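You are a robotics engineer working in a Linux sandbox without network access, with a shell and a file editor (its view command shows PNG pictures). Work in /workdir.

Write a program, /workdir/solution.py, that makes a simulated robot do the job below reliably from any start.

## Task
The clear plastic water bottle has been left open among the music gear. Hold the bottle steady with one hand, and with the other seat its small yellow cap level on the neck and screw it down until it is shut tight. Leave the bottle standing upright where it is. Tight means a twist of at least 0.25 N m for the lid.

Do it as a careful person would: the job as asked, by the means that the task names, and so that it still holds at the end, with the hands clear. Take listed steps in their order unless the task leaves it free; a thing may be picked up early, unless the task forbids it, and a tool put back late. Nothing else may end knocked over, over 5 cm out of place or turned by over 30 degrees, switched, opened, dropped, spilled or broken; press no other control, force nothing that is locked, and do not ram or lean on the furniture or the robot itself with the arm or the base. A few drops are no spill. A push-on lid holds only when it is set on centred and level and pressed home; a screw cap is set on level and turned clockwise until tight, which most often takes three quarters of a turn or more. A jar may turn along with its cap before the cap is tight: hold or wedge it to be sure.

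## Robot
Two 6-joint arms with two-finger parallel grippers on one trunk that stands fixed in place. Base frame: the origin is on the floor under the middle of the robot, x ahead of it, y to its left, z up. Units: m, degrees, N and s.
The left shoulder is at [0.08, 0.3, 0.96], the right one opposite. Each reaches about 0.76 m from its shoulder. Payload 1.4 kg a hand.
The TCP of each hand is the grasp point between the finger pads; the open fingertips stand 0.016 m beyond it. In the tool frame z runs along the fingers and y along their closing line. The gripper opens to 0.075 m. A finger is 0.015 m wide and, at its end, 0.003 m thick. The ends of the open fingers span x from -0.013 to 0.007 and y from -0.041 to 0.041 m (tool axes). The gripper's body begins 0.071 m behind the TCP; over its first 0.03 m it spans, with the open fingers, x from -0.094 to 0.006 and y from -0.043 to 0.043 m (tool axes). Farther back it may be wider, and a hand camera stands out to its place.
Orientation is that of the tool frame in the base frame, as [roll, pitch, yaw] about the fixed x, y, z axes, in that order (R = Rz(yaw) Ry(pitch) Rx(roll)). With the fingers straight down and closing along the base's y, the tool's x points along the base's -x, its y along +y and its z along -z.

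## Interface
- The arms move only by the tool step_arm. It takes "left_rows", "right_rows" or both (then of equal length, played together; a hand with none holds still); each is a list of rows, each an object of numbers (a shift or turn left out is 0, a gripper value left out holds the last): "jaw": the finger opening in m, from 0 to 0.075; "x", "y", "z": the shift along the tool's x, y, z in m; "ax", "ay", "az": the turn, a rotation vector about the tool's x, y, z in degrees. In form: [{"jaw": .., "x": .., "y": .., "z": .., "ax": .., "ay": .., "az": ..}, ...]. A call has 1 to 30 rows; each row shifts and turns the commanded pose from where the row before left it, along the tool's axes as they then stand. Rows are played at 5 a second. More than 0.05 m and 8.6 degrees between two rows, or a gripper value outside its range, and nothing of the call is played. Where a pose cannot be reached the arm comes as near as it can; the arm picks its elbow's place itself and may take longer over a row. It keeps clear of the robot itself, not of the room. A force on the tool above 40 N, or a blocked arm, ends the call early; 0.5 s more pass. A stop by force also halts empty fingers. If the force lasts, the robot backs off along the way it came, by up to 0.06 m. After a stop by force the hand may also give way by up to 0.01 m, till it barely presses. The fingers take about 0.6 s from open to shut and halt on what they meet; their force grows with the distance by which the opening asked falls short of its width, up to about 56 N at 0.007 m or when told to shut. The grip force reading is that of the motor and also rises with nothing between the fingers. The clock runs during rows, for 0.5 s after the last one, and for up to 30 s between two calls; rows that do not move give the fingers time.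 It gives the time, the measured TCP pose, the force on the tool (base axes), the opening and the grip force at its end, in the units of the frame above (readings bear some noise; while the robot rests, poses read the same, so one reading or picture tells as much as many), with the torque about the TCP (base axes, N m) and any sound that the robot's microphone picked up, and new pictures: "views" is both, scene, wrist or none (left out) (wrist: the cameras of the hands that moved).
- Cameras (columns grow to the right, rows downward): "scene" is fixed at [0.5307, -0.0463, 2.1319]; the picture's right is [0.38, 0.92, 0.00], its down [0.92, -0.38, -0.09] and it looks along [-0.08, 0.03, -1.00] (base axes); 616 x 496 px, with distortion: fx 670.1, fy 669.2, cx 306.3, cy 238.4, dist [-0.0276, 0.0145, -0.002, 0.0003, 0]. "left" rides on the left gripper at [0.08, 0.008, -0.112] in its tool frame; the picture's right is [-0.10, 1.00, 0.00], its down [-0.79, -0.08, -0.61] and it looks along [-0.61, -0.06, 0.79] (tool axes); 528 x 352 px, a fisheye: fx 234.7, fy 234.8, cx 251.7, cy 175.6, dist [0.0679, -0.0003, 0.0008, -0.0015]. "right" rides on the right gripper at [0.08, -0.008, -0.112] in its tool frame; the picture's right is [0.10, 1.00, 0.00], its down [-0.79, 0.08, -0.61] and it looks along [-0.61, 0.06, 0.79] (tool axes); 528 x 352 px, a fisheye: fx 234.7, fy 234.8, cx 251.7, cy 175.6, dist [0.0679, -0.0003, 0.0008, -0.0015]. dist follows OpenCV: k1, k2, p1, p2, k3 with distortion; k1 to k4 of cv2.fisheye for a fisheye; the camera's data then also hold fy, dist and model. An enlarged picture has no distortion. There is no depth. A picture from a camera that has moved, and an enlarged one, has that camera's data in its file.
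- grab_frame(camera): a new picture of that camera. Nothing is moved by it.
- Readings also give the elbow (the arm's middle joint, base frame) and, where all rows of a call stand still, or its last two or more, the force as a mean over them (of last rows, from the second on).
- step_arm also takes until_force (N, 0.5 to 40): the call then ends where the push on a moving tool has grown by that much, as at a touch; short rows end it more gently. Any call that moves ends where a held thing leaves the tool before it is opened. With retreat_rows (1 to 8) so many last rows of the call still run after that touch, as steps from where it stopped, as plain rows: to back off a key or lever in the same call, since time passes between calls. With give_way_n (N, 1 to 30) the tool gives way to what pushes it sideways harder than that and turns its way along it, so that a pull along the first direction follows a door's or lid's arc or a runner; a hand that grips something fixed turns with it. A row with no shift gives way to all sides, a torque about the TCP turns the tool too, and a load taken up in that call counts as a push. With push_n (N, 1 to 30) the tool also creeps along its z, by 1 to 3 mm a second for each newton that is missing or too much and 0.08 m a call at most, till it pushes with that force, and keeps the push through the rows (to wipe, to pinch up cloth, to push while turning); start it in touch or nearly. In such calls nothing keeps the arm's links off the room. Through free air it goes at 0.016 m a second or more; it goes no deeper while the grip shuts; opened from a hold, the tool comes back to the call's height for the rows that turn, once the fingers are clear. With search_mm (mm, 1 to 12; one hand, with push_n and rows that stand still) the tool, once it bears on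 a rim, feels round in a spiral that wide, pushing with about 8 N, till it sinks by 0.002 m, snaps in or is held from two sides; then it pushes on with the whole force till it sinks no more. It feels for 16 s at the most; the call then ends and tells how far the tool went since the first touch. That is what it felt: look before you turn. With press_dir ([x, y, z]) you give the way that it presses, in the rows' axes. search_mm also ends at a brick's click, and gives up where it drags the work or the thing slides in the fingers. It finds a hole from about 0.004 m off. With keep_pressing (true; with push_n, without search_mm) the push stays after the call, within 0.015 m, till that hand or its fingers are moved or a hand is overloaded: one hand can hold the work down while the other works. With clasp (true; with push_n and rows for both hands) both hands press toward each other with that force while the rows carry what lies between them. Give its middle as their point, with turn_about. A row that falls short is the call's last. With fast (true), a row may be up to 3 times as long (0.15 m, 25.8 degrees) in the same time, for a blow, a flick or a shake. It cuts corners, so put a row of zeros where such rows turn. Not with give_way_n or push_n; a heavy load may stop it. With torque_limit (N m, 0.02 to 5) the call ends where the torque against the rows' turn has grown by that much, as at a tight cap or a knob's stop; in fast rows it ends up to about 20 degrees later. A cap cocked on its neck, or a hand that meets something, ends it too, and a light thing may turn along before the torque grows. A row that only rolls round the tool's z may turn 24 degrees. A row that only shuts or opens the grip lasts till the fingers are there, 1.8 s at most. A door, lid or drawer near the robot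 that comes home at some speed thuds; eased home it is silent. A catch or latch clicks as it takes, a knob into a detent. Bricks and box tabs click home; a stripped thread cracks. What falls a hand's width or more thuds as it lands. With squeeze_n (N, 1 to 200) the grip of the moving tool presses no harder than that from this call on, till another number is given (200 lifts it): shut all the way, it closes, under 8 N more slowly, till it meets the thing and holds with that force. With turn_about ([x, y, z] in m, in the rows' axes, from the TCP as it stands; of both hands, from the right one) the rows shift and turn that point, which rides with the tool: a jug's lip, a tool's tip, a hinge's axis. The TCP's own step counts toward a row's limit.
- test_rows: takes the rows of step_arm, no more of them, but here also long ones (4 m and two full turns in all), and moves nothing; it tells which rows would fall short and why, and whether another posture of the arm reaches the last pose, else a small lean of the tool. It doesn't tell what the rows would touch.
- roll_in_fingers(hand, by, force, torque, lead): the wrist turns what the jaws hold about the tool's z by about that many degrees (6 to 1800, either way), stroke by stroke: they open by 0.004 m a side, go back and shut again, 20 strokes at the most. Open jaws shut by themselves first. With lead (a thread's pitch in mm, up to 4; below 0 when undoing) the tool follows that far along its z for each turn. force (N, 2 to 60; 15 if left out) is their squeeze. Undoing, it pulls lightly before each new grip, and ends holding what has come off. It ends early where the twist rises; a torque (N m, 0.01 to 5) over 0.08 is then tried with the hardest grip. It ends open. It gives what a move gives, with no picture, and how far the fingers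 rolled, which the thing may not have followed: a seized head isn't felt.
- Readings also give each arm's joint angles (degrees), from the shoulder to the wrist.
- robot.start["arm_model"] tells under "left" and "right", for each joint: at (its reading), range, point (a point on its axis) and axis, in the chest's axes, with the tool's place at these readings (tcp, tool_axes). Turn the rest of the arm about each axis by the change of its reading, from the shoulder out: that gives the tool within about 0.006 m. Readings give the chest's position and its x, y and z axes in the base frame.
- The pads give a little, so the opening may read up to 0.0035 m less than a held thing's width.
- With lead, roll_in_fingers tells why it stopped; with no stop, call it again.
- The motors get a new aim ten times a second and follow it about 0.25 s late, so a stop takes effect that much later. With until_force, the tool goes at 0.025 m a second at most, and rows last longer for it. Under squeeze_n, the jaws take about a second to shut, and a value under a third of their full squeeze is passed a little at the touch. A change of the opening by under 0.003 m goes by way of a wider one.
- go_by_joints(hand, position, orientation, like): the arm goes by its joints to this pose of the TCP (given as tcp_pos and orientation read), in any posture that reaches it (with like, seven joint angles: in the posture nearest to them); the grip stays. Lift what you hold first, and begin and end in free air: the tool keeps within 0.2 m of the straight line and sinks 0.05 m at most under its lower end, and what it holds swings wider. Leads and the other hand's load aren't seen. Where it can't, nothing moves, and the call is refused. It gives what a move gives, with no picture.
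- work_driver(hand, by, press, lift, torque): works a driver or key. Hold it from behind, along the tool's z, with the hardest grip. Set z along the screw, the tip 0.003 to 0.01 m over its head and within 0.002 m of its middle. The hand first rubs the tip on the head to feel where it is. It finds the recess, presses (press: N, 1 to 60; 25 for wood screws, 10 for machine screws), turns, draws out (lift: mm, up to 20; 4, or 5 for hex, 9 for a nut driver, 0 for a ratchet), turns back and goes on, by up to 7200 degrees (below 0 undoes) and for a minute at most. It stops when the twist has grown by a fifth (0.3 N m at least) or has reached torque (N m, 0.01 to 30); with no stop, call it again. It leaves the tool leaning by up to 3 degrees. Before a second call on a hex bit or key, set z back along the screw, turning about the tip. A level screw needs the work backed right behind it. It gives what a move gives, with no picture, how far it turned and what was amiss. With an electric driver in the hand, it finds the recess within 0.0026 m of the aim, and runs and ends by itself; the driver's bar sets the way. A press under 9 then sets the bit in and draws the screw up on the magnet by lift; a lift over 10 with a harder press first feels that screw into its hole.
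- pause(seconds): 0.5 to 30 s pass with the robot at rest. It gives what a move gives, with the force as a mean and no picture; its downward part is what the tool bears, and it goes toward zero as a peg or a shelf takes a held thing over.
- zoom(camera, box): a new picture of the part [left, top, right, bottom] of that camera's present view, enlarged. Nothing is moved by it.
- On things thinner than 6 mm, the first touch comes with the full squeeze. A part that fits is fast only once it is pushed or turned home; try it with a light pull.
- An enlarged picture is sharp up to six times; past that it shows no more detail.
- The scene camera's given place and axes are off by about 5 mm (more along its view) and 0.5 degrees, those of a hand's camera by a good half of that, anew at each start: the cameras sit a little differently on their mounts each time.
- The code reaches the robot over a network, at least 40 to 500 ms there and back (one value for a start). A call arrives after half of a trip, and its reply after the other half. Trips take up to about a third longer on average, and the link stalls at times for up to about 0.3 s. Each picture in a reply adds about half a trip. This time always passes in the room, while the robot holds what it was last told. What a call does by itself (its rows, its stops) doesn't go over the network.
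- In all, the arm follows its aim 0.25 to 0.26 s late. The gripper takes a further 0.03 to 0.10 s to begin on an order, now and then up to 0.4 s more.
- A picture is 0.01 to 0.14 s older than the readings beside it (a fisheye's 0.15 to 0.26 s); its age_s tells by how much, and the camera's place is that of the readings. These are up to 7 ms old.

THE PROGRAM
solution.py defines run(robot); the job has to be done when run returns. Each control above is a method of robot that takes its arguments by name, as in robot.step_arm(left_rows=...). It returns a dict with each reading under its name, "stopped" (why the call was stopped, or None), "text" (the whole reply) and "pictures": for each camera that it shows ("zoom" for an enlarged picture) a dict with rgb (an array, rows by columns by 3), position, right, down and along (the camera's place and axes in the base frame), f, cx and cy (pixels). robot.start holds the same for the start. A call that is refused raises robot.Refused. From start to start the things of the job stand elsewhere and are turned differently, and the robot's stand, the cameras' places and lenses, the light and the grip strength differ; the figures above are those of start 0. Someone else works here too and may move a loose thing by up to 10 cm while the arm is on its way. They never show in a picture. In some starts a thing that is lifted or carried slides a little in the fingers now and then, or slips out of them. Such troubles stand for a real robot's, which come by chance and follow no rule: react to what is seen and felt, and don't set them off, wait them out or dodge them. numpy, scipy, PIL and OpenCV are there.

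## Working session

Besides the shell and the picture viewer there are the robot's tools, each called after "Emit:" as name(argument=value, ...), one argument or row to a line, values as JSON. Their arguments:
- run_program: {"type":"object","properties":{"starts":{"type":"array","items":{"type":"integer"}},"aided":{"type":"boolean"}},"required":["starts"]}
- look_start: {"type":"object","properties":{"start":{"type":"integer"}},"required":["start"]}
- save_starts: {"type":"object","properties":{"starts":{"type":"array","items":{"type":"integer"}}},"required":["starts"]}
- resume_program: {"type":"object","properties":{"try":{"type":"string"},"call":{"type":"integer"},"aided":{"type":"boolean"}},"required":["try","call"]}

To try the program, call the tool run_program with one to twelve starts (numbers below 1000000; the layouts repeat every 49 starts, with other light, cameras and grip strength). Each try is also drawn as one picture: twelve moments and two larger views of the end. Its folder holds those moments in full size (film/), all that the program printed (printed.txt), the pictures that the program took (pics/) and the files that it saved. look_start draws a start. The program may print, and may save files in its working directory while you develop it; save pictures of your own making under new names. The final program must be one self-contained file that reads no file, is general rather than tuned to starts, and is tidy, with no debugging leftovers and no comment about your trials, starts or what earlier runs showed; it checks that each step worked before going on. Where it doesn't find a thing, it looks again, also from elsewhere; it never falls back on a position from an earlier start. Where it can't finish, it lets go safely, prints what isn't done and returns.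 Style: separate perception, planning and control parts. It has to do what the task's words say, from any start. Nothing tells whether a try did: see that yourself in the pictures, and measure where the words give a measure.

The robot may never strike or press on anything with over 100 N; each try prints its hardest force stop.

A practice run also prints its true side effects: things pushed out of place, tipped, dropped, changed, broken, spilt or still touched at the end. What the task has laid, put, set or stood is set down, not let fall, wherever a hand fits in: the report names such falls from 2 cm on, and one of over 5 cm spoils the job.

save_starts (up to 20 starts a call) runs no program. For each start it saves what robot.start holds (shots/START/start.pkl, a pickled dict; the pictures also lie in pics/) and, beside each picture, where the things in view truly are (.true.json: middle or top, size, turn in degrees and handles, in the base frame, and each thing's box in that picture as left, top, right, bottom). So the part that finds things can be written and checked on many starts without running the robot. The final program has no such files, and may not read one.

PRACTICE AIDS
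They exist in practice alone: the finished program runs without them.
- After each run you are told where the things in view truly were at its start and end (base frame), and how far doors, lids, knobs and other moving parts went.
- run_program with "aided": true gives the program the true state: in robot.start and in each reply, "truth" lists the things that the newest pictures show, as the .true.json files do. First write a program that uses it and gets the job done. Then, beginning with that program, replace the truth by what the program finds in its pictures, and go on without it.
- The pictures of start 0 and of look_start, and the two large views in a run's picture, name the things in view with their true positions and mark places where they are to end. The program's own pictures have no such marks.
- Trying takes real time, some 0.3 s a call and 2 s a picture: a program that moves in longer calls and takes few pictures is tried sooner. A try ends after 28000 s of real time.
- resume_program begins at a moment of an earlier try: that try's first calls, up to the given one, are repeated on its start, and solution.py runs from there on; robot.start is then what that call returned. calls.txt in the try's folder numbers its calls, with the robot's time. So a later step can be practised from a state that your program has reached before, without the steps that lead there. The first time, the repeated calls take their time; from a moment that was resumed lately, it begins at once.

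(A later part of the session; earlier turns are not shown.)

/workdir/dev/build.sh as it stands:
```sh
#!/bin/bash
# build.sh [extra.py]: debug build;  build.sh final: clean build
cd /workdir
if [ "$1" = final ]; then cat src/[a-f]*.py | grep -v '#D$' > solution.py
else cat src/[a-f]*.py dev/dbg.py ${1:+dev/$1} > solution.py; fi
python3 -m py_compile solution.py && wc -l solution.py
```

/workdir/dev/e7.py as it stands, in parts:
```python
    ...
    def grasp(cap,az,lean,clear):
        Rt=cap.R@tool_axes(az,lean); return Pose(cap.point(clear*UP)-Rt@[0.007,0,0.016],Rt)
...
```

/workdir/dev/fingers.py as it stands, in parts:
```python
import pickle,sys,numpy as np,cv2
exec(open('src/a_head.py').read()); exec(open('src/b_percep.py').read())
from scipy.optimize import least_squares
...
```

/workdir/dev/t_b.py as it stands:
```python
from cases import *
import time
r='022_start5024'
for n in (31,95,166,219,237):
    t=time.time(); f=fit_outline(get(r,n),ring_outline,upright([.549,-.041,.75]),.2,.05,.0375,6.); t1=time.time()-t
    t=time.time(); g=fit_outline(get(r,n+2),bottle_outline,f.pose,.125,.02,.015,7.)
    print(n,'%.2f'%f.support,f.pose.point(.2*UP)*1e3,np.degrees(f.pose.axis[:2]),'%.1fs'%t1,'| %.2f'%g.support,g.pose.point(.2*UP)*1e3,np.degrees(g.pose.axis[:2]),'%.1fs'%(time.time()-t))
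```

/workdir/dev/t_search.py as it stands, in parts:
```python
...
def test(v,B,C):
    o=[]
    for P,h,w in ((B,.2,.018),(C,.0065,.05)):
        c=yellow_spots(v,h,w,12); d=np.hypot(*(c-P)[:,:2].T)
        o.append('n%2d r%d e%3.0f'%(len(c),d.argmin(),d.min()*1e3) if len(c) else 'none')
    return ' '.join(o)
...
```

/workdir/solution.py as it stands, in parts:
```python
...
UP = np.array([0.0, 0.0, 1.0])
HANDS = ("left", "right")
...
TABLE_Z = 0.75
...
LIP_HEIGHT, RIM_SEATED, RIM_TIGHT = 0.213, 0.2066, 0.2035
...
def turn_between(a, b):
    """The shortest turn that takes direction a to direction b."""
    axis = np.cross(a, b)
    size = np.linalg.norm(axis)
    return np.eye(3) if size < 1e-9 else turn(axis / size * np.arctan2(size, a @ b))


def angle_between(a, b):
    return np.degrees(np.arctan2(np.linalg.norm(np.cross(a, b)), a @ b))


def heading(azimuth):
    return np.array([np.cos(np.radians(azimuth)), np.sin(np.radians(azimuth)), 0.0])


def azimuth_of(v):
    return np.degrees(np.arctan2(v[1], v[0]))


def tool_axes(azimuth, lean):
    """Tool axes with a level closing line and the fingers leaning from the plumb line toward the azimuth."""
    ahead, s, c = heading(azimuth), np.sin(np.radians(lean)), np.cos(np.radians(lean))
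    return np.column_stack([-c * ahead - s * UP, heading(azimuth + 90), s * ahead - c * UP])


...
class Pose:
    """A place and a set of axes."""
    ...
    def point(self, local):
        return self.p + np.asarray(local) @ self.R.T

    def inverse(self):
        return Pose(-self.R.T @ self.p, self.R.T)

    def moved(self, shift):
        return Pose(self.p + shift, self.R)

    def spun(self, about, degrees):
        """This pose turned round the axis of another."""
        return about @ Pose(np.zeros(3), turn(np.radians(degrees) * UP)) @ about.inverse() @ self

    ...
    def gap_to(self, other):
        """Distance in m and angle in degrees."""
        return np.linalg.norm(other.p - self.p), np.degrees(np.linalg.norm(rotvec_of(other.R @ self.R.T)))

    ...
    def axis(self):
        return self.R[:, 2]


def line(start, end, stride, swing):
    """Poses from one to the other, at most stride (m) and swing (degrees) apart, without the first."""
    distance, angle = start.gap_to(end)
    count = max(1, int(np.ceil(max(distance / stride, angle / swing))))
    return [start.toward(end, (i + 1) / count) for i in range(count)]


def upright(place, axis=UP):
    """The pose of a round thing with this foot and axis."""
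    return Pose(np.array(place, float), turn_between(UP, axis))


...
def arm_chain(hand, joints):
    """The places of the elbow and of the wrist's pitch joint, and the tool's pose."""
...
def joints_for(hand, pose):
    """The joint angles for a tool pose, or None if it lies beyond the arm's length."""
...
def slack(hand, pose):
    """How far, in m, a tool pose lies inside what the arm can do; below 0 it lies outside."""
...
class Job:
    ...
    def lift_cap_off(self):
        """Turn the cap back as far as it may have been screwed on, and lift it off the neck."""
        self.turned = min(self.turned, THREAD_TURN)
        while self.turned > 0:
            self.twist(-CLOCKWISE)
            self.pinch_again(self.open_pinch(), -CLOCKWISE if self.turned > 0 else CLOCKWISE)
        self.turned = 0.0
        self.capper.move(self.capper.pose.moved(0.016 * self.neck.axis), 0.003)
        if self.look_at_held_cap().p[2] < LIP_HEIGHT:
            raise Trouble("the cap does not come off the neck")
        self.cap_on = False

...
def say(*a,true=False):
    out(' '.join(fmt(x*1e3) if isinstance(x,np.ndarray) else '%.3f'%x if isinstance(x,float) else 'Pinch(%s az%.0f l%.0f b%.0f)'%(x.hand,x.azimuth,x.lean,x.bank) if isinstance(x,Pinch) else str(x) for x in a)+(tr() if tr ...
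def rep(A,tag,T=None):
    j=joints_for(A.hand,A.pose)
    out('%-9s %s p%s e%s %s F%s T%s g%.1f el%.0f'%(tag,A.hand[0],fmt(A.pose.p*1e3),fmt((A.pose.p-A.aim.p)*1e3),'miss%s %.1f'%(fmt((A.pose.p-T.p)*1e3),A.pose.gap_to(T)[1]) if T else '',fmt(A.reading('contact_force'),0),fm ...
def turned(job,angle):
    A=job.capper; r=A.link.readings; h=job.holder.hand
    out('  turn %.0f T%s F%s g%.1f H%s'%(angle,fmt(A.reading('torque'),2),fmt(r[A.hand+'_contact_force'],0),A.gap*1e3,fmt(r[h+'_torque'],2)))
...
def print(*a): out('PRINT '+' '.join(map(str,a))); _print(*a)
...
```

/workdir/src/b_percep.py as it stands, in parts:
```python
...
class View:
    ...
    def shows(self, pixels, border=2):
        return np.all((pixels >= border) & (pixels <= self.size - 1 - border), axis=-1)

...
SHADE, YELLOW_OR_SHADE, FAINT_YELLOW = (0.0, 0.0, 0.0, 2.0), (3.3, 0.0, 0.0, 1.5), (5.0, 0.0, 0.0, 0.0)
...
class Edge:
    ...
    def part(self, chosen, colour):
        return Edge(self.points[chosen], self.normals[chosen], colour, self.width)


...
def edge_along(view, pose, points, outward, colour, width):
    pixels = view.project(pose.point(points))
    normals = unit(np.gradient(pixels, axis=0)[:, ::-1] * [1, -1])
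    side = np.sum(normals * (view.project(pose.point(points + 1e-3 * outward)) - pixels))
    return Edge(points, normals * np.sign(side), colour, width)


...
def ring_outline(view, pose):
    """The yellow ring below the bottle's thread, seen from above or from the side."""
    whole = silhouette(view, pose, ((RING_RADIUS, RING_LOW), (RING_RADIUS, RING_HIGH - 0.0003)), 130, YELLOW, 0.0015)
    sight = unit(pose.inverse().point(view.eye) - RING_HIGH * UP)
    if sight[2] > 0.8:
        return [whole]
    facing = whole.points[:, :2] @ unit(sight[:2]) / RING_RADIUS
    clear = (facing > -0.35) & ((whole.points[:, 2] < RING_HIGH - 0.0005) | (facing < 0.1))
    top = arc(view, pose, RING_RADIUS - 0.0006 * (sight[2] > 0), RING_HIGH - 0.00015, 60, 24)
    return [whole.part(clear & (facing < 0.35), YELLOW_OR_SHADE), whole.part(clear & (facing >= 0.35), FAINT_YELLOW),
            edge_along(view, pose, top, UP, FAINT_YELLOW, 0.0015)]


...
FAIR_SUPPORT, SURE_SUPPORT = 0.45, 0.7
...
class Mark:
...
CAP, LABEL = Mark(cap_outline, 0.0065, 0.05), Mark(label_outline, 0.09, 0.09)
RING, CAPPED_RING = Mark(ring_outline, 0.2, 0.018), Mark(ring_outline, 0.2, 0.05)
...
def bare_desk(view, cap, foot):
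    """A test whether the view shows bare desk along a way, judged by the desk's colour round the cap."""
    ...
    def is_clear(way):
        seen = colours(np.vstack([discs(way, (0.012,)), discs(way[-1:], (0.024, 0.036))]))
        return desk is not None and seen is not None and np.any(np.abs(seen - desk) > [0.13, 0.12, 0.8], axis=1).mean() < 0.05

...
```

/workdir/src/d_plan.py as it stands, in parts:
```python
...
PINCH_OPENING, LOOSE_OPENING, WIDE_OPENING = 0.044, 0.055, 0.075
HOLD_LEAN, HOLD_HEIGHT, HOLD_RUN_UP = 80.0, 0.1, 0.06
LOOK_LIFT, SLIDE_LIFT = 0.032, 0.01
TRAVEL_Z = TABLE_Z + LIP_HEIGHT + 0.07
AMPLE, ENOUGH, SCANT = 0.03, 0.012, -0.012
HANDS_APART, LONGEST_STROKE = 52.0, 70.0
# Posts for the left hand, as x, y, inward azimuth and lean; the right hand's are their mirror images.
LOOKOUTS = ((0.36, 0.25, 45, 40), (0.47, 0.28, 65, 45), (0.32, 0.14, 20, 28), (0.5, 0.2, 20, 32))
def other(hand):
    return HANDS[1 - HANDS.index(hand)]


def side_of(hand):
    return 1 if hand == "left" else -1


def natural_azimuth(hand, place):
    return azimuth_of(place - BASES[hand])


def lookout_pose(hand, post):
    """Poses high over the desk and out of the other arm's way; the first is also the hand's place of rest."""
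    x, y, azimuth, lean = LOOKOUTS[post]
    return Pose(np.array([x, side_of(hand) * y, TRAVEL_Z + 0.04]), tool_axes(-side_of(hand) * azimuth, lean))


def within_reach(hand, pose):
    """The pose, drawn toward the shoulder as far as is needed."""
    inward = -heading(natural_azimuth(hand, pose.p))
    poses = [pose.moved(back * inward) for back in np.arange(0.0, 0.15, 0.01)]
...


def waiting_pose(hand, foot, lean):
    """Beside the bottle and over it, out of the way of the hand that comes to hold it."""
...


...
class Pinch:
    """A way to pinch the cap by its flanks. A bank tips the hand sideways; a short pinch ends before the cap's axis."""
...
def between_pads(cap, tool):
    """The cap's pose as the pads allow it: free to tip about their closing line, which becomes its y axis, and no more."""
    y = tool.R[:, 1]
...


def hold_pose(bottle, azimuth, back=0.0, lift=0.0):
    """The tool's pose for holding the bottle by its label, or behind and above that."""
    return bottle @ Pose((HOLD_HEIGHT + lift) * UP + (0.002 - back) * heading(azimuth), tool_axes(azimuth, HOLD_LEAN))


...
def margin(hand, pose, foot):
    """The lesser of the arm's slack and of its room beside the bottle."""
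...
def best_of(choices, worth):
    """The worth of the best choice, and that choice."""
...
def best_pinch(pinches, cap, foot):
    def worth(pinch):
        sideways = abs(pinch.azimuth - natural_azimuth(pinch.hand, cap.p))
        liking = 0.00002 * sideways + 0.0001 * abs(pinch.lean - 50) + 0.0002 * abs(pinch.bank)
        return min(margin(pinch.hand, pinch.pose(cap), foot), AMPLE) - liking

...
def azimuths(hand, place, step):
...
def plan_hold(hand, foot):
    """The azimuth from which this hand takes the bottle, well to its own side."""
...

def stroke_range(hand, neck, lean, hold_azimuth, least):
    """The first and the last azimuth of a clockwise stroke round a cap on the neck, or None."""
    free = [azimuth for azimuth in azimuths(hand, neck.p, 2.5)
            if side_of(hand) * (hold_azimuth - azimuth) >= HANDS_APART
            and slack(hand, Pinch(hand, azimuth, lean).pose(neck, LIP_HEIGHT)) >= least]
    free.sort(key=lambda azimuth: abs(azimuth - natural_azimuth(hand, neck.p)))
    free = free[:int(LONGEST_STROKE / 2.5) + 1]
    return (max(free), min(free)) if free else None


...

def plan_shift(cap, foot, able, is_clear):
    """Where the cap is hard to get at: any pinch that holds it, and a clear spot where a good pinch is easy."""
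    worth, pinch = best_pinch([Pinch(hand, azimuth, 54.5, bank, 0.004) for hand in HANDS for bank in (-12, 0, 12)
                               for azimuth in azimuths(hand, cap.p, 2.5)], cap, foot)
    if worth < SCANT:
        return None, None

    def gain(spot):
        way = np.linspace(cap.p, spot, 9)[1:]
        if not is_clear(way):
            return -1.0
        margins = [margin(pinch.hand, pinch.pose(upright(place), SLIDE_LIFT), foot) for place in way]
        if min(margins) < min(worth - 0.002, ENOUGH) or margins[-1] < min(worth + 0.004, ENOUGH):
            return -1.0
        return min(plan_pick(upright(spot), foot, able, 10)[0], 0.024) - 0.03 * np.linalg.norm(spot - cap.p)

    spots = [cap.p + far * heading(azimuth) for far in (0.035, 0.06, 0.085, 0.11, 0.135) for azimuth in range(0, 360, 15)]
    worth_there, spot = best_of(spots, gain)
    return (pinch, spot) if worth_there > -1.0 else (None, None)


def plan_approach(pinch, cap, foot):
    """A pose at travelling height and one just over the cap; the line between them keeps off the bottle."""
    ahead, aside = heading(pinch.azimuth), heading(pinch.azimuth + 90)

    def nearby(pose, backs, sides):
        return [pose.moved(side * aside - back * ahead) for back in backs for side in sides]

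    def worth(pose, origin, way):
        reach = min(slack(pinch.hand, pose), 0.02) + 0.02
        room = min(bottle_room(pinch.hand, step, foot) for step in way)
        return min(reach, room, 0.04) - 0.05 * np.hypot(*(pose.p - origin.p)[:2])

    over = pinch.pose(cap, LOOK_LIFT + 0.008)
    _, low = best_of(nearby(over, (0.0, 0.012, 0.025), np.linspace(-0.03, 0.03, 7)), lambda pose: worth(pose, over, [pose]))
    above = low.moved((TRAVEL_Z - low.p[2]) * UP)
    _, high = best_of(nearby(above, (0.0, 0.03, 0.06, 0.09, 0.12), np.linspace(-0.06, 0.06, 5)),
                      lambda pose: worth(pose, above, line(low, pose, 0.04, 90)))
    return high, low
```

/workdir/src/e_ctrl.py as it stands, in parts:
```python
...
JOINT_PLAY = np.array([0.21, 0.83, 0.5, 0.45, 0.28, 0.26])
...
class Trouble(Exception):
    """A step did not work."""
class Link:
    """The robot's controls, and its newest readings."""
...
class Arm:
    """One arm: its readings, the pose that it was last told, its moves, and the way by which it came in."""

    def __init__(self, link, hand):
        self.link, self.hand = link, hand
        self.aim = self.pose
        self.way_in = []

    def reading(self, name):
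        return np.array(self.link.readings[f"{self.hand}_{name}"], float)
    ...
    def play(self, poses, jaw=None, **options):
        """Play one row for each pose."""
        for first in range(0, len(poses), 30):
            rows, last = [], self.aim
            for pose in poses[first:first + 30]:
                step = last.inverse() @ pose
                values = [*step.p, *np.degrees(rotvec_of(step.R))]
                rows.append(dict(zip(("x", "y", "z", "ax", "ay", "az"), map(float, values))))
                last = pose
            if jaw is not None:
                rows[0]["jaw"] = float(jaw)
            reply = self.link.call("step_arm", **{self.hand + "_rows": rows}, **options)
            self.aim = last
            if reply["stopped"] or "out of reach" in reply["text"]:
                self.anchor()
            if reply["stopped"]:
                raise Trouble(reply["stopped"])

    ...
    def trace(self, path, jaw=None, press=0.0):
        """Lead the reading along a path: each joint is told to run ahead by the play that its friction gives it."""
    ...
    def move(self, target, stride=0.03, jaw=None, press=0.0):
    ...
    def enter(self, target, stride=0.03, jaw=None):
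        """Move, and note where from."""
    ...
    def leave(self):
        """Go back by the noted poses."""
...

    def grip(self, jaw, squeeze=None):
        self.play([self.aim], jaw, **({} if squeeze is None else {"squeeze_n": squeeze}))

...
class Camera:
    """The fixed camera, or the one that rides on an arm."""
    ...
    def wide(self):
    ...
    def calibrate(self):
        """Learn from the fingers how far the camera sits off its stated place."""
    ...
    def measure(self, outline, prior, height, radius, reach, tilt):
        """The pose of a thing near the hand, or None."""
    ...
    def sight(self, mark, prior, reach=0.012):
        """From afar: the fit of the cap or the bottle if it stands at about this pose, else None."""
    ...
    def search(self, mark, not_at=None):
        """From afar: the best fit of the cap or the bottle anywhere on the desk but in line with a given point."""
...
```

```bash
cd /workdir && python3 - <<'E'
def sub(path, pairs):
    s=open(path).read()
    for a,b in pairs:
        assert s.count(a)==1,(path,a,s.count(a))
        s=s.replace(a,b)
    open(path,'w').write(s)
def between(path,a,b,new):
    s=open(path).read(); i=s.index(a); j=s.index(b,i) if b else len(s); open(path,'w').write(s[:i]+new+s[j:])
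sub('src/b_percep.py',[('''    return [whole.part(clear & (facing < 0.35), YELLOW_OR_SHADE), whole.part(clear & (facing >= 0.35), FAINT_YELLOW),
            edge_along(view, pose, top, UP, FAINT_YELLOW, 0.0015)]
''','''    edges = [whole.part(clear & (facing < 0.35), YELLOW_OR_SHADE), whole.part(clear & (facing >= 0.35), FAINT_YELLOW),
             edge_along(view, pose, top, UP, FAINT_YELLOW, 0.0015)]
    return [edge for edge in edges if len(edge.points)]
''')])
between('src/d_plan.py','def stroke_range','def plan_shift','''def longest_stroke(hand, tool, neck, hold_azimuth, least):
    """How far a tool pose can be swung clockwise round the neck with the least slack given, and from which pose on."""
    def swung(azimuth):
        return tool.spun(neck, azimuth - azimuth_of(tool.axis))

    free = [azimuth for azimuth in azimuths(hand, neck.p, 2.5)
            if side_of(hand) * (hold_azimuth - azimuth) >= HANDS_APART and slack(hand, swung(azimuth)) >= least]
    free.sort(key=lambda azimuth: abs(azimuth - natural_azimuth(hand, neck.p)))
    free = free[:int(LONGEST_STROKE / 2.5) + 1]
    return (max(free) - min(free), swung(max(free))) if free else (-1.0, None)


def plan_stroke(hand, tools, neck, hold_azimuth):
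    """The longest stroke with any of these tool poses; the arm is stretched no farther than a fair stroke needs."""
    for least in (0.018, 0.012, 0.006, 0.0):
        angle, start = max((longest_stroke(hand, tool, neck, hold_azimuth, least) for tool in tools), key=lambda pair: pair[0])
        if angle >= FAIR_STROKE:
            break
    return angle, start


def capping_margin(hand, lean, foot):
    """How well this hand can put a cap on the bottle while the other one holds it."""
    over_neck = Pinch(hand, natural_azimuth(hand, foot), lean).pose(upright(foot), LIP_HEIGHT + 0.012)
    return min(slack(hand, over_neck), plan_hold(other(hand), foot)[0] + ENOUGH)


def able_hands(foot):
    """The hands and leans that can cap the bottle: for each hand those that do so with ease, or else the best one."""
    ways = {(hand, lean): capping_margin(hand, lean, foot) for hand in HANDS for lean in PICK_LEANS}
    least = max(min(max(ways.values()), 1.5 * ENOUGH), -0.003)
    return [(hand, lean) for (hand, lean), worth in ways.items()
            if worth >= least and (worth >= AMPLE or worth == max(ways[hand, each] for each in PICK_LEANS))]


def plan_pick(cap, foot, able, step=5):
    """The best level pinch by a hand that can go on to cap the bottle."""
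    return best_pinch([Pinch(hand, azimuth, lean) for hand, lean in able for azimuth in azimuths(hand, cap.p, step)], cap, foot)


''')
sub('src/d_plan.py',[('HANDS_APART, LONGEST_STROKE = 52.0, 70.0\n','HANDS_APART, FAIR_STROKE, LONGEST_STROKE = 52.0, 25.0, 70.0\nPICK_LEANS, TURN_LEANS = (45.0, 50.0, 54.0), (54.0, 50.0, 58.0, 62.0)\n'),
('LOOK_LIFT, SLIDE_LIFT = 0.032, 0.01','LOOK_LIFT, SLIDE_LIFT = 0.05, 0.01'),('pinch.pose(cap, LOOK_LIFT + 0.008)','pinch.pose(cap, LOOK_LIFT)'),
('abs(pinch.lean - 50)','abs(pinch.lean - 53)')])
between('src/e_ctrl.py','    def grip(self','\n\n# ----','''    def grip(self, squeeze):
        self.play([self.aim], 0.0, squeeze_n=squeeze)

    def release(self, opening):
        """If the fingers are shut, stop pushing and open them well clear of what they hold."""
        if self.jaw == 0.0:
            self.move(self.pose)
            self.play([self.aim], min(max(opening, self.gap + 0.012), WIDE_OPENING))

    def settle(self, target, across, height):
        """Creep until the reading lies on the target, within these distances and a degree."""
        wanted = joints_for(self.hand, target)
        for _ in range(8):
            miss = target.p - self.pose.p
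            now, told = joints_for(self.hand, self.pose), joints_for(self.hand, self.aim)
            there = np.hypot(*miss[:2]) < across and abs(miss[2]) < height and self.pose.gap_to(target)[1] < 1.0
            if there or wanted is None or now is None or told is None:
                return
            error = wanted - now
            way = np.sign(error)
            play = np.maximum(0.7 * JOINT_PLAY - way * (told - now), 0) * (np.abs(error) > 0.25 * JOINT_PLAY)
            lead = np.clip(told - now + way * play, -1.5 * JOINT_PLAY, 1.5 * JOINT_PLAY)
            aim = arm_chain(self.hand, now + lead + 0.7 * error)[2]
            self.play(line(self.aim, aim, 0.01, 5.0) + [aim])
''')
sub('src/e_ctrl.py',[('''        self.aim = self.pose
        self.way_in = []
''','''        self.aim, self.jaw = self.pose, self.gap
        self.way_in = []
'''),('rows[0]["jaw"] = float(jaw)','rows[0]["jaw"] = self.jaw = float(jaw)'),
('the pose that it was last told','the pose and the opening that it was last told')])
E
cat > src/f_job.py <<'E'


# ---------------------------------------------------------------- the job

PINCH_SQUEEZE, TWIST_SQUEEZE, HOLD_SQUEEZE = 25, 35, 30
CAP_GAPS, BOTTLE_GAPS = (0.027, 0.034), (0.054, 0.066)
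# The twist is read with the wrist's friction in it, about 0.12 N m.
FIRM_TWIST, HARD_TWIST = 0.45, 0.65
CLOCKWISE, TURN_STEP, THREAD_TURN, LONGEST_TURN = -1, 8.0, 330.0, 600.0
ATTEMPTS, SEATINGS = 6, 6


def grips(arm, gaps):
    return arm.jaw == 0.0 and gaps[0] < arm.gap < gaps[1]


def offset_of(seat):
    """How far off the bottle's axis (m) and how aslant (degrees) a cap with this pose in the bottle's frame is."""
    return np.hypot(*seat.p[:2]), angle_between(seat.axis, UP)


class Job:
    """The steps of the job. Each hand works in the frame of its own readings, on what its own camera shows."""

    def __init__(self, robot):
        link = Link(robot)
        self.arms = {hand: Arm(link, hand) for hand in HANDS}
        self.cameras = {hand: Camera(link, hand, self.arms[hand]) for hand in HANDS}
        self.scene = Camera(link, "scene")
        self.foot = self.cap_place = None     # where the bottle and the cap stand on the desk
        self.watch = {}                       # how cameras at rest saw the bottle
        self.pinch = self.grasp = None        # how the cap was taken, and its pose in that hand while it is held
        self.origin = None                    # the cap's pose on the desk, as that hand saw it
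        self.neck = self.hold_azimuth = None  # the bottle's pose as that hand sees it, and whence the other holds it
        self.seat = None                      # the cap's pose in the bottle's frame
        self.stroke = self.turned = 0.0       # the angle of a stroke, and how far the cap has been turned in all
        self.ready = self.cap_on = self.tight = False

    @property
    def capper(self):
        return self.arms[self.pinch.hand]

    @property
    def holder(self):
        return self.arms[other(self.pinch.hand)]

    def work(self):
        if not self.ready:
            self.get_ready()
        self.fetch_cap()
        self.capper.move(waiting_pose(self.pinch.hand, self.foot, self.pinch.lean))
        self.hold_bottle()
        self.cap_bottle()

    # ------------------------------------------------------------ looking round

    def get_ready(self):
        for hand, arm in self.arms.items():
            arm.move(arm.pose.moved(max(TABLE_Z + 0.23 - arm.pose.p[2], 0.0) * UP), 0.04)
            for azimuth in (0, -30, 30):
                arm.move(Pose(np.array([0.38, side_of(hand) * 0.27, 1.1]), tool_axes(azimuth, 62)), 0.04, LOOSE_OPENING)
                self.cameras[hand].calibrate()
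                if self.cameras[hand].mount_support > 0.85:
                    break
            say('calibrated', hand, self.cameras[hand].mount_support, self.cameras[hand].mount_error)  #D
            arm.move(lookout_pose(hand, 0), 0.04)
        self.ready = True

    def survey(self, mark, hands, not_at=None):
        """The foot of the cap or the bottle, found by the fixed camera or else by these hands from post after post."""
        fit = self.scene.search(mark, not_at)
        if fit is not None and fit.support < SURE_SUPPORT:
            if not any(self.cameras[hand].sight(mark, upright(fit.foot), 0.03) for hand in hands):
                fit = None
        for post, hand in product(range(len(LOOKOUTS)), hands):
            if fit is None:
                self.arms[hand].enter(lookout_pose(hand, post), 0.04)
                fit = self.cameras[hand].search(mark, not_at)
                self.arms[hand].leave()
        say('survey', 'cap' if mark is CAP else 'bottle', fit and fit.foot, true=True)  #D
        return None if fit is None else fit.foot

    def find_bottle(self, hands, cap):
        """Find the bottle, and do not take the cap at the given point for its ring."""
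        foot = self.survey(CAPPED_RING, hands) if self.cap_on else self.survey(RING, hands, cap)
        if foot is None:
            raise Trouble("the bottle is not to be seen")
        self.foot = foot

    def watch_bottle(self, idle_hand):
        """Note how the cameras that are to stay put see the bottle."""
        fits = {camera: camera.sight(RING, upright(self.foot), 0.025) for camera in (self.scene, self.cameras[idle_hand])}
        self.watch = {camera: fit for camera, fit in fits.items() if fit is not None}

    def check_bottle(self):
        """The bottle may be hidden by the hand, but it may not show anywhere else than before."""
        for camera, before in self.watch.items():
            now = camera.sight(RING, before.pose)
            if now is not None and np.linalg.norm(now.foot - before.foot) < 0.015:
                return
        for camera, before in self.watch.items():
            now = camera.search(RING, self.cap_place + CAP.height * UP)
            if now is not None and np.linalg.norm(now.foot - before.foot) > 0.015:
                raise Trouble("the bottle has been moved")

    def bottle_stands(self):
        return any(camera.sight(RING, upright(self.foot), 0.025) for camera in (self.scene, *self.cameras.values()))

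    # ------------------------------------------------------------ the cap on the desk

    def fetch_cap(self):
        """Take the cap with a hand that can put it on; first shift it if it lies where that hand cannot get at it."""
        for _ in range(3):
            on_bottle = None if self.neck is None else self.foot + LIP_HEIGHT * UP
            place = self.survey(CAP, () if self.cap_on else HANDS, on_bottle)
            self.cap_on = place is None and on_bottle is not None
            if self.cap_on:
                return
            if place is None:
                raise Trouble("the cap is not to be seen")
            self.cap_place, self.turned = place, 0.0
            self.find_bottle(HANDS, place + CAP.height * UP)
            cap, able = upright(place), able_hands(self.foot)
            worth, pinch = plan_pick(cap, self.foot, able)
            say('plan', worth, pinch)  #D
            if worth < ENOUGH:
                first_pinch, spot = plan_shift(cap, self.foot, able, self.bare_desk_test())
                say('shift', first_pinch, spot)  #D
                if first_pinch is not None:
                    self.take_cap(first_pinch)
                    self.put_cap_down(spot)
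                    self.capper.move(lookout_pose(first_pinch.hand, 0), 0.04)
                    continue
            if worth < SCANT:
                break
            self.take_cap(pinch)
            self.capper.leave()
            return
        raise Trouble("no hand can get at the cap")

    def bare_desk_test(self):
        tests = [bare_desk(camera.wide(), self.cap_place, self.foot) for camera in (self.scene, *self.cameras.values())]
        return lambda way: any(test(way) for test in tests)

    def take_cap(self, pinch):
        arm, camera = self.arms[pinch.hand], self.cameras[pinch.hand]
        high, low = plan_approach(pinch, upright(self.cap_place), self.foot)
        self.watch_bottle(other(pinch.hand))
        arm.move(high, 0.04, PINCH_OPENING)
        self.check_bottle()
        arm.enter(low, 0.025)
        rep(arm, 'low')  #D
        self.check_bottle()
        cap = camera.measure(cap_outline, upright(self.cap_place + 0.008 * UP), CAP.height, 0.025, 0.035, 7.0)
        if cap is None:
            raise Trouble("the cap is no longer where it was seen")
        foot = self.foot + cap.p - self.cap_place
        _, pinch = best_pinch([replace(pinch, azimuth=pinch.azimuth + more) for more in range(-6, 7, 3)], cap, foot)
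        arm.enter(pinch.pose(cap, 0.028), 0.01)
        cap = camera.measure(cap_outline, cap, CAP.height, 0.022, 0.007, 4.0)
        if cap is None:
            raise Trouble("the cap is no longer where it was seen")
        self.pinch, self.origin = pinch, cap
        arm.enter(pinch.pose(cap, 0.008), 0.006)
        arm.move(pinch.pose(cap), 0.003)
        arm.settle(pinch.pose(cap), 0.0015, 0.0012)
        rep(arm, 'at cap', pinch.pose(cap))  #D
        arm.grip(PINCH_SQUEEZE)
        rep(arm, 'pinched')  #D
        if not grips(arm, CAP_GAPS):
            raise Trouble("the fingers missed the cap")
        self.grasp = arm.pose.inverse() @ cap

    def put_cap_down(self, spot):
        """Carry the cap low over the desk to a spot and set it down there."""
        arm, shift = self.capper, spot - self.cap_place
        target = self.origin.moved(shift) @ self.grasp.inverse()
        arm.move(arm.pose.moved((target.p[2] + SLIDE_LIFT - arm.pose.p[2]) * UP), 0.005)
        arm.move(target.moved(SLIDE_LIFT * UP), 0.012)
        arm.way_in = [*plan_approach(self.pinch, upright(spot), self.foot), target.moved(0.03 * UP)]
        arm.move(target, 0.003, press=0.006)
        rep(arm, 'set down', target)  #D
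        arm.release(PINCH_OPENING)
        self.grasp, self.cap_place = None, spot
        arm.leave()

    # ------------------------------------------------------------ the bottle

    def hold_bottle(self):
        for _ in range(3):
            try:
                return self.take_bottle()
            except Trouble as trouble:
                print(f"Looking for the bottle again: {trouble}.")
                self.release_bottle()
                self.find_bottle([self.holder.hand], self.grasp and self.capper.pose.point(self.grasp.p))
                if capping_margin(self.pinch.hand, self.pinch.lean, self.foot) < ENOUGH:
                    break
                self.capper.move(waiting_pose(self.pinch.hand, self.foot, self.pinch.lean))
        raise Trouble("the bottle could not be taken hold of")

    def take_bottle(self):
        arm, camera = self.holder, self.cameras[self.holder.hand]
        _, azimuth = plan_hold(arm.hand, self.foot)
        bottle = upright(self.foot)
        arm.move(within_reach(arm.hand, hold_pose(bottle, azimuth, 0.075, 0.17)), 0.04, WIDE_OPENING)
        bottle = camera.measure(ring_outline, bottle.moved(0.01 * UP), RING.height, 0.02, 0.045, 6.0)
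        for back, stride, reach, tilt in ((HOLD_RUN_UP, 0.025, 0.018, 6.0), (0.045, 0.008, 0.007, 3.0)):
            if bottle is not None:
                arm.enter(hold_pose(bottle, azimuth, back), stride)
                rep(arm, 'run-up', hold_pose(bottle, azimuth, back))  #D
                bottle = camera.measure(bottle_outline, bottle, 0.125, 0.085, reach, tilt)
        if bottle is None:
            raise Trouble("the bottle is no longer where it was seen")
        arm.way_in[-1] = hold_pose(bottle, azimuth, HOLD_RUN_UP)
        for back, across in ((0.035, 0.002), (0.0, 0.0015)):
            arm.move(hold_pose(bottle, azimuth, back), 0.008)
            arm.settle(hold_pose(bottle, azimuth, back), across, 0.004)
        rep(arm, 'at bottle', hold_pose(bottle, azimuth))  #D
        arm.grip(HOLD_SQUEEZE)
        rep(arm, 'holding')  #D
        if not grips(arm, BOTTLE_GAPS):
            raise Trouble("the fingers missed the bottle")
        self.hold_azimuth = azimuth

    def release_bottle(self):
        self.holder.release(WIDE_OPENING)
        self.holder.leave()
        self.holder.move(lookout_pose(self.holder.hand, 0), 0.04)

    # ------------------------------------------------------------ the cap on the bottle

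    def cap_bottle(self):
        self.come_over_neck()
        if self.cap_on:
            self.pinch_again(CLOCKWISE)
        for _ in range(SEATINGS):
            if not self.cap_on:
                self.line_cap_up()
                self.lower_cap()
            if self.is_seated() and self.screw_cap():
                return
            self.lift_cap_off()
        raise Trouble("the cap does not take the thread")

    def look_at_neck(self, reach=0.006):
        """Measure anew the bottle's pose and the cap's, in the hand or on the neck."""
        camera, tool = self.cameras[self.pinch.hand], self.capper.pose
        for widen in (1.0, 2.0):
            neck = camera.measure(ring_outline, self.neck, RING.height, 0.022, widen * reach, 3.0 * widen)
            if neck is None:
                continue
            cap, roll = (neck @ self.seat, 3.0) if self.grasp is None else (between_pads(tool @ self.grasp, tool), 0.1)
            cap = camera.measure(held_cap_outline, cap, CAP.height, 0.02, 0.005 * widen, (roll * widen, 5.0 * widen))
            if cap is not None:
                self.neck, self.seat = neck, neck.inverse() @ cap
                self.grasp = self.grasp and tool.inverse() @ cap
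                say('neck', self.seat.p, np.radians(self.seat.axis[:2] * 3.283), 'h', tool.inverse().point(cap.p), true=True)  #D
                return
        raise Trouble(f"the {'cap' if neck else 'neck'} is not where it should be")

    def over_neck(self, height):
        """The tool's pose that has the held cap on the bottle's axis, with its rim at this height."""
        R = turn_between(self.capper.pose.R @ self.grasp.axis, self.neck.axis) @ self.capper.pose.R
        return Pose(self.neck.point(height * UP) - R @ self.grasp.p, R)

    def stroke_start(self, tools, least=0.0):
        """Choose the next stroke from these tool poses round the neck; return the pose with which it begins."""
        self.stroke, start = plan_stroke(self.pinch.hand, tools, self.neck, self.hold_azimuth)
        if self.stroke < least:
            raise Trouble("the neck is out of reach")
        say('stroke', self.stroke, 'az %.0f lean %.0f slack %.0f' % (azimuth_of(start.axis), angle_between(start.axis, -self.neck.axis), 1e3 * slack(self.pinch.hand, start)))  #D
        return start

    def come_over_neck(self):
        arm = self.capper
        ring = self.foot + self.origin.p - self.cap_place + RING.height * UP
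        self.neck = upright(ring - RING.height * self.origin.axis, self.origin.axis)
        self.seat = upright(RIM_SEATED * UP)
        start = self.stroke_start([replace(self.pinch, bank=0.0).pose(self.neck, LIP_HEIGHT)])
        for lift in (0.055, 0.035):
            arm.enter(within_reach(arm.hand, start.moved(lift * UP - 0.01 * heading(azimuth_of(start.axis)))), 0.02)
        self.look_at_neck(0.022)

    def line_cap_up(self):
        """Bring the held cap level and centred just over the neck."""
        arm = self.capper
        target = self.stroke_start([self.over_neck(LIP_HEIGHT + 0.005)]).moved(0.009 * self.neck.axis)
        for tries in range(5):
            arm.move(target, 0.004)
            arm.settle(target, 0.001 if tries else 0.003, 0.0025)
            rep(arm, 'line up', target)  #D
            self.look_at_neck()
            off, slant = offset_of(self.seat)
            if tries and off < 0.0012 and slant < 2.0:
                return
            target = self.over_neck(LIP_HEIGHT + 0.0045)

    def lower_cap(self):
        """Lower the cap onto the thread; press only once it is round the neck or well centred."""
        self.cap_on = True
        for height, press in ((LIP_HEIGHT - 0.003, 0.0), (RIM_SEATED, 0.004), (RIM_SEATED, 0.008), (RIM_SEATED, 0.012)):
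            self.capper.move(self.over_neck(height), 0.0015, press=press)
            rep(self.capper, 'seated')  #D
            self.look_at_neck()
            off, slant = offset_of(self.seat)
            if self.is_seated() or off > (0.0013 if self.seat.p[2] > LIP_HEIGHT - 0.001 else 0.003) or slant > 5.0:
                return

    def is_seated(self, height=RIM_SEATED):
        off, slant = offset_of(self.seat)
        return self.seat.p[2] < height + 0.0013 and off < 0.004 and slant < 6.0

    def twist(self, sense):
        """Turn the cap through one stroke; tell whether it came to resist."""
        arm, start, twists = self.capper, self.capper.pose, []
        angles = np.linspace(0.0, self.stroke, int(np.ceil(self.stroke / TURN_STEP)) + 1)
        for before, angle in zip(angles, angles[1:]):
            path = [start.spun(self.neck, sense * part) for part in np.linspace(before, angle, 3)[1:]]
            arm.trace(path, press=0.005 if sense == CLOCKWISE else 0.0)
            self.turned -= sense * (angle - before)
            twists.append(arm.reading("torque") @ self.neck.axis)
            turned(self, angle)  #D
            if twists[-1] > HARD_TWIST or sum(twist > FIRM_TWIST for twist in twists) >= 3:
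                return True
        return False

    def open_pinch(self):
        """Let go of the cap on the neck, and look how it sits."""
        self.neck = self.neck.moved((self.capper.pose @ self.grasp).p - (self.neck @ self.seat).p)
        self.capper.release(LOOSE_OPENING)
        self.grasp = None
        self.look_at_neck()

    def pinch_again(self, sense):
        """Swing the open hand round the cap on the neck, and pinch it for a stroke in this sense."""
        arm = self.capper
        start = self.stroke_start([Pinch(arm.hand, 0.0, lean).pose(self.neck, self.seat.p[2]) for lean in TURN_LEANS], 10.0)
        start = self.neck.inverse() @ start.spun(self.neck, 0.0 if sense == CLOCKWISE else -self.stroke)
        arm.move(self.neck @ start.moved(0.003 * UP), 0.004, LOOSE_OPENING)
        self.look_at_neck(0.008)
        arm.move(self.neck @ start, 0.002)
        arm.settle(self.neck @ start, 0.0015, 0.0013)
        rep(arm, 'regrip', self.neck @ start)  #D
        arm.grip(TWIST_SQUEEZE)
        if not grips(arm, CAP_GAPS):
            raise Trouble("the fingers missed the cap")
        self.grasp = arm.pose.inverse() @ self.neck @ self.seat

    def screw_cap(self):
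        """Turn stroke by stroke until the cap resists; tell whether it then sits level and all the way down."""
        while True:
            resists = self.twist(CLOCKWISE)
            self.open_pinch()
            self.tight = resists and self.is_seated(RIM_TIGHT)
            if self.tight:
                return True
            if resists or self.turned > LONGEST_TURN:
                self.pinch_again(-CLOCKWISE)
                return False
            self.pinch_again(CLOCKWISE)

    def lift_cap_off(self):
        """Turn the cap back as far as it may have been screwed on, and lift it off the neck."""
        self.turned = min(self.turned, THREAD_TURN)
        while self.turned > 0:
            self.turned = min(self.turned, self.turned - 1.0) if self.twist(-CLOCKWISE) else self.turned
            self.open_pinch()
            self.pinch_again(-CLOCKWISE if self.turned > 0 else CLOCKWISE)
        self.turned = 0.0
        self.capper.move(self.capper.pose.moved((LIP_HEIGHT + 0.01 - self.seat.p[2]) * self.neck.axis), 0.003)
        self.look_at_neck()
        if self.seat.p[2] < LIP_HEIGHT:
            raise Trouble("the cap does not come off the neck")
        self.cap_on = False

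    # ------------------------------------------------------------ ending

    def put_cap_back(self):
        """Set the held cap down where it came from, or on bare desk nearby if the bottle is now too close to that."""
        spot = plan_return(self.pinch, self.cap_place, self.foot, self.bare_desk_test())
        for pose in plan_approach(self.pinch, upright(spot), self.foot):
            self.capper.move(pose, 0.025)
        self.put_cap_down(spot)

    def withdraw(self):
        """Leave the cap on the neck or on the desk and the bottle standing, and take the hands away."""
        if self.pinch is not None:
            arm = self.capper
            if self.grasp is not None and grips(arm, CAP_GAPS) and not self.cap_on:
                arm.leave()
                arm.move(lookout_pose(arm.hand, 0))
                self.release_bottle()
                self.put_cap_back()
            self.grasp = None
            arm.release(PINCH_OPENING)
            if self.cap_on and arm.way_in:
                arm.move(arm.pose.moved(0.025 * UP), 0.008)
            arm.leave()
            arm.move(lookout_pose(arm.hand, 0), 0.04)
            self.release_bottle()
        for hand, arm in self.arms.items():
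            arm.leave()
            if self.ready:
                arm.move(lookout_pose(hand, 0), 0.04)


def attempt(step):
    """Tell whether a step worked, and say why if it did not."""
    try:
        step()
    except Trouble as trouble:
        print(f"Setback: {trouble}.")
        if STOP_AT_TROUBLE: raise  #D
        return False
    return True


def run(robot):
    job = Job(robot)
    for _ in range(ATTEMPTS):
        attempt(job.work)
        hands_clear = any(attempt(job.withdraw) for _ in range(3))
        if job.tight or not hands_clear:
            break
    print("The cap is screwed on tight." if job.tight else "Not done: the cap is not screwed on tight.")
    if not hands_clear:
        print("Not done: the hands could not be taken clear.")
    elif job.foot is not None:
        print("The bottle stands free." if job.bottle_stands() else "Not done: the bottle is not seen standing in its place.")
E
python3 - <<'E'
s=open('/workdir/src/f_job.py').read()
s=s.replace("            self.turned = min(self.turned, self.turned - 1.0) if self.twist(-CLOCKWISE) else self.turned\n","            self.twist(-CLOCKWISE)\n")
open('/workdir/src/f_job.py','w').write(s)
s=open('/workdir/src/d_plan.py').read()
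s=s.replace('''    spots = [cap.p + far * heading(azimuth) for far in (0.035, 0.06, 0.085, 0.11, 0.135) for azimuth in range(0, 360, 15)]
    worth_there, spot = best_of(spots, gain)
    return (pinch, spot) if worth_there > -1.0 else (None, None)
''','''    worth_there, spot = best_of(spots_round(cap.p), gain)
    return (pinch, spot) if worth_there > -1.0 else (None, None)


def plan_return(pinch, place, foot, is_clear):
    """A spot for the held cap: the place that it came from unless that leaves the hand too little room."""
    def worth(spot):
        return min(margin(pinch.hand, pinch.pose(upright(spot)), foot), ENOUGH) - 0.03 * np.linalg.norm(spot - place)

    return best_of([place, *(spot for spot in spots_round(place) if is_clear(spot[None]))], worth)[1]
''')
s=s.replace('''def plan_shift(''','''def spots_round(place):
    return [place + far * heading(azimuth) for far in (0.035, 0.06, 0.085, 0.11, 0.135) for azimuth in range(0, 360, 15)]


def plan_shift(''')
open('/workdir/src/d_plan.py','w').write(s)
E
cd /workdir; python3 dev/t_b.py; dev/build.sh; python3 -m pyflakes solution.py 2>&1 | head
```

```text
31 0.80 [539.6 -31.  985.3] [-8.6  0.9] 0.8s | 0.81 [517.3 -32.5 978.9] [-8.9  0.2] 1.7s
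95 0.67 [539.5 -31.6 984.2] [-5.6  1.1] 0.8s | 0.81 [517.6 -32.3 978.8] [-8.9  0.2] 1.7s
166 0.58 [538.8 -31.6 983.6] [-6.5  3.5] 0.7s | 0.74 [517.  -32.5 979.1] [-8.8  0.1] 1.7s
219 0.62 [539.  -31.2 984.3] [-5.7  2. ] 0.8s | 0.80 [517.4 -32.3 978.9] [-8.9 -0. ] 1.7s
237 0.67 [539.  -31.8 984. ] [-5.9  1.1] 0.8s | 0.77 [517.6 -32.4 978.4] [-8.9 -0. ] 1.7s
1404 solution.py
python3.13: No module named pyflakes
```

```bash
cd /workdir && python3 - <<'E'
def sub(path, pairs):
    s=open(path).read()
    for a,b in pairs:
        assert s.count(a)==1,(path,a,s.count(a))
        s=s.replace(a,b)
    open(path,'w').write(s)
sub('src/f_job.py',[('(HOLD_RUN_UP, 0.025, 0.018, 6.0)','(HOLD_RUN_UP, 0.025, 0.022, 6.0)'),
('''                return
        raise Trouble(f"the {'cap' if neck''','''                return
        if neck is not None and self.grasp is None:
            self.cap_on = False
        raise Trouble(f"the {'cap' if neck'''),
('''            if self.cap_on and arm.way_in:
                arm.move(arm.pose.moved(0.025 * UP), 0.008)
''','''            if arm.way_in:
                arm.move(arm.pose.moved(np.clip(arm.way_in[-1].p[2] - arm.pose.p[2], 0.0, 0.025) * UP), 0.008)
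'''),
('''        arm, shift = self.capper, spot - self.cap_place
        target = self.origin.moved(shift) @ self.grasp.inverse()
''','''        arm = self.capper
        target = placing(arm.pose, self.grasp, self.origin.moved(spot - self.cap_place))
'''),
('''        R = turn_between(self.capper.pose.R @ self.grasp.axis, self.neck.axis) @ self.capper.pose.R
        return Pose(self.neck.point(height * UP) - R @ self.grasp.p, R)
''','''        return placing(self.capper.pose, self.grasp, self.neck @ upright(height * UP))
''')])
sub('src/d_plan.py',[('''def hold_pose(''','''def placing(tool, grasp, goal):
    """The pose nearest in bearing to the tool's that brings the cap, held as it is, to the goal's place and axis."""
    R = turn_between(tool.R @ grasp.axis, goal.axis) @ tool.R
    return Pose(goal.p - R @ grasp.p, R)


def hold_pose(''')])
E
dev/build.sh
```

```text
1411 solution.py
```

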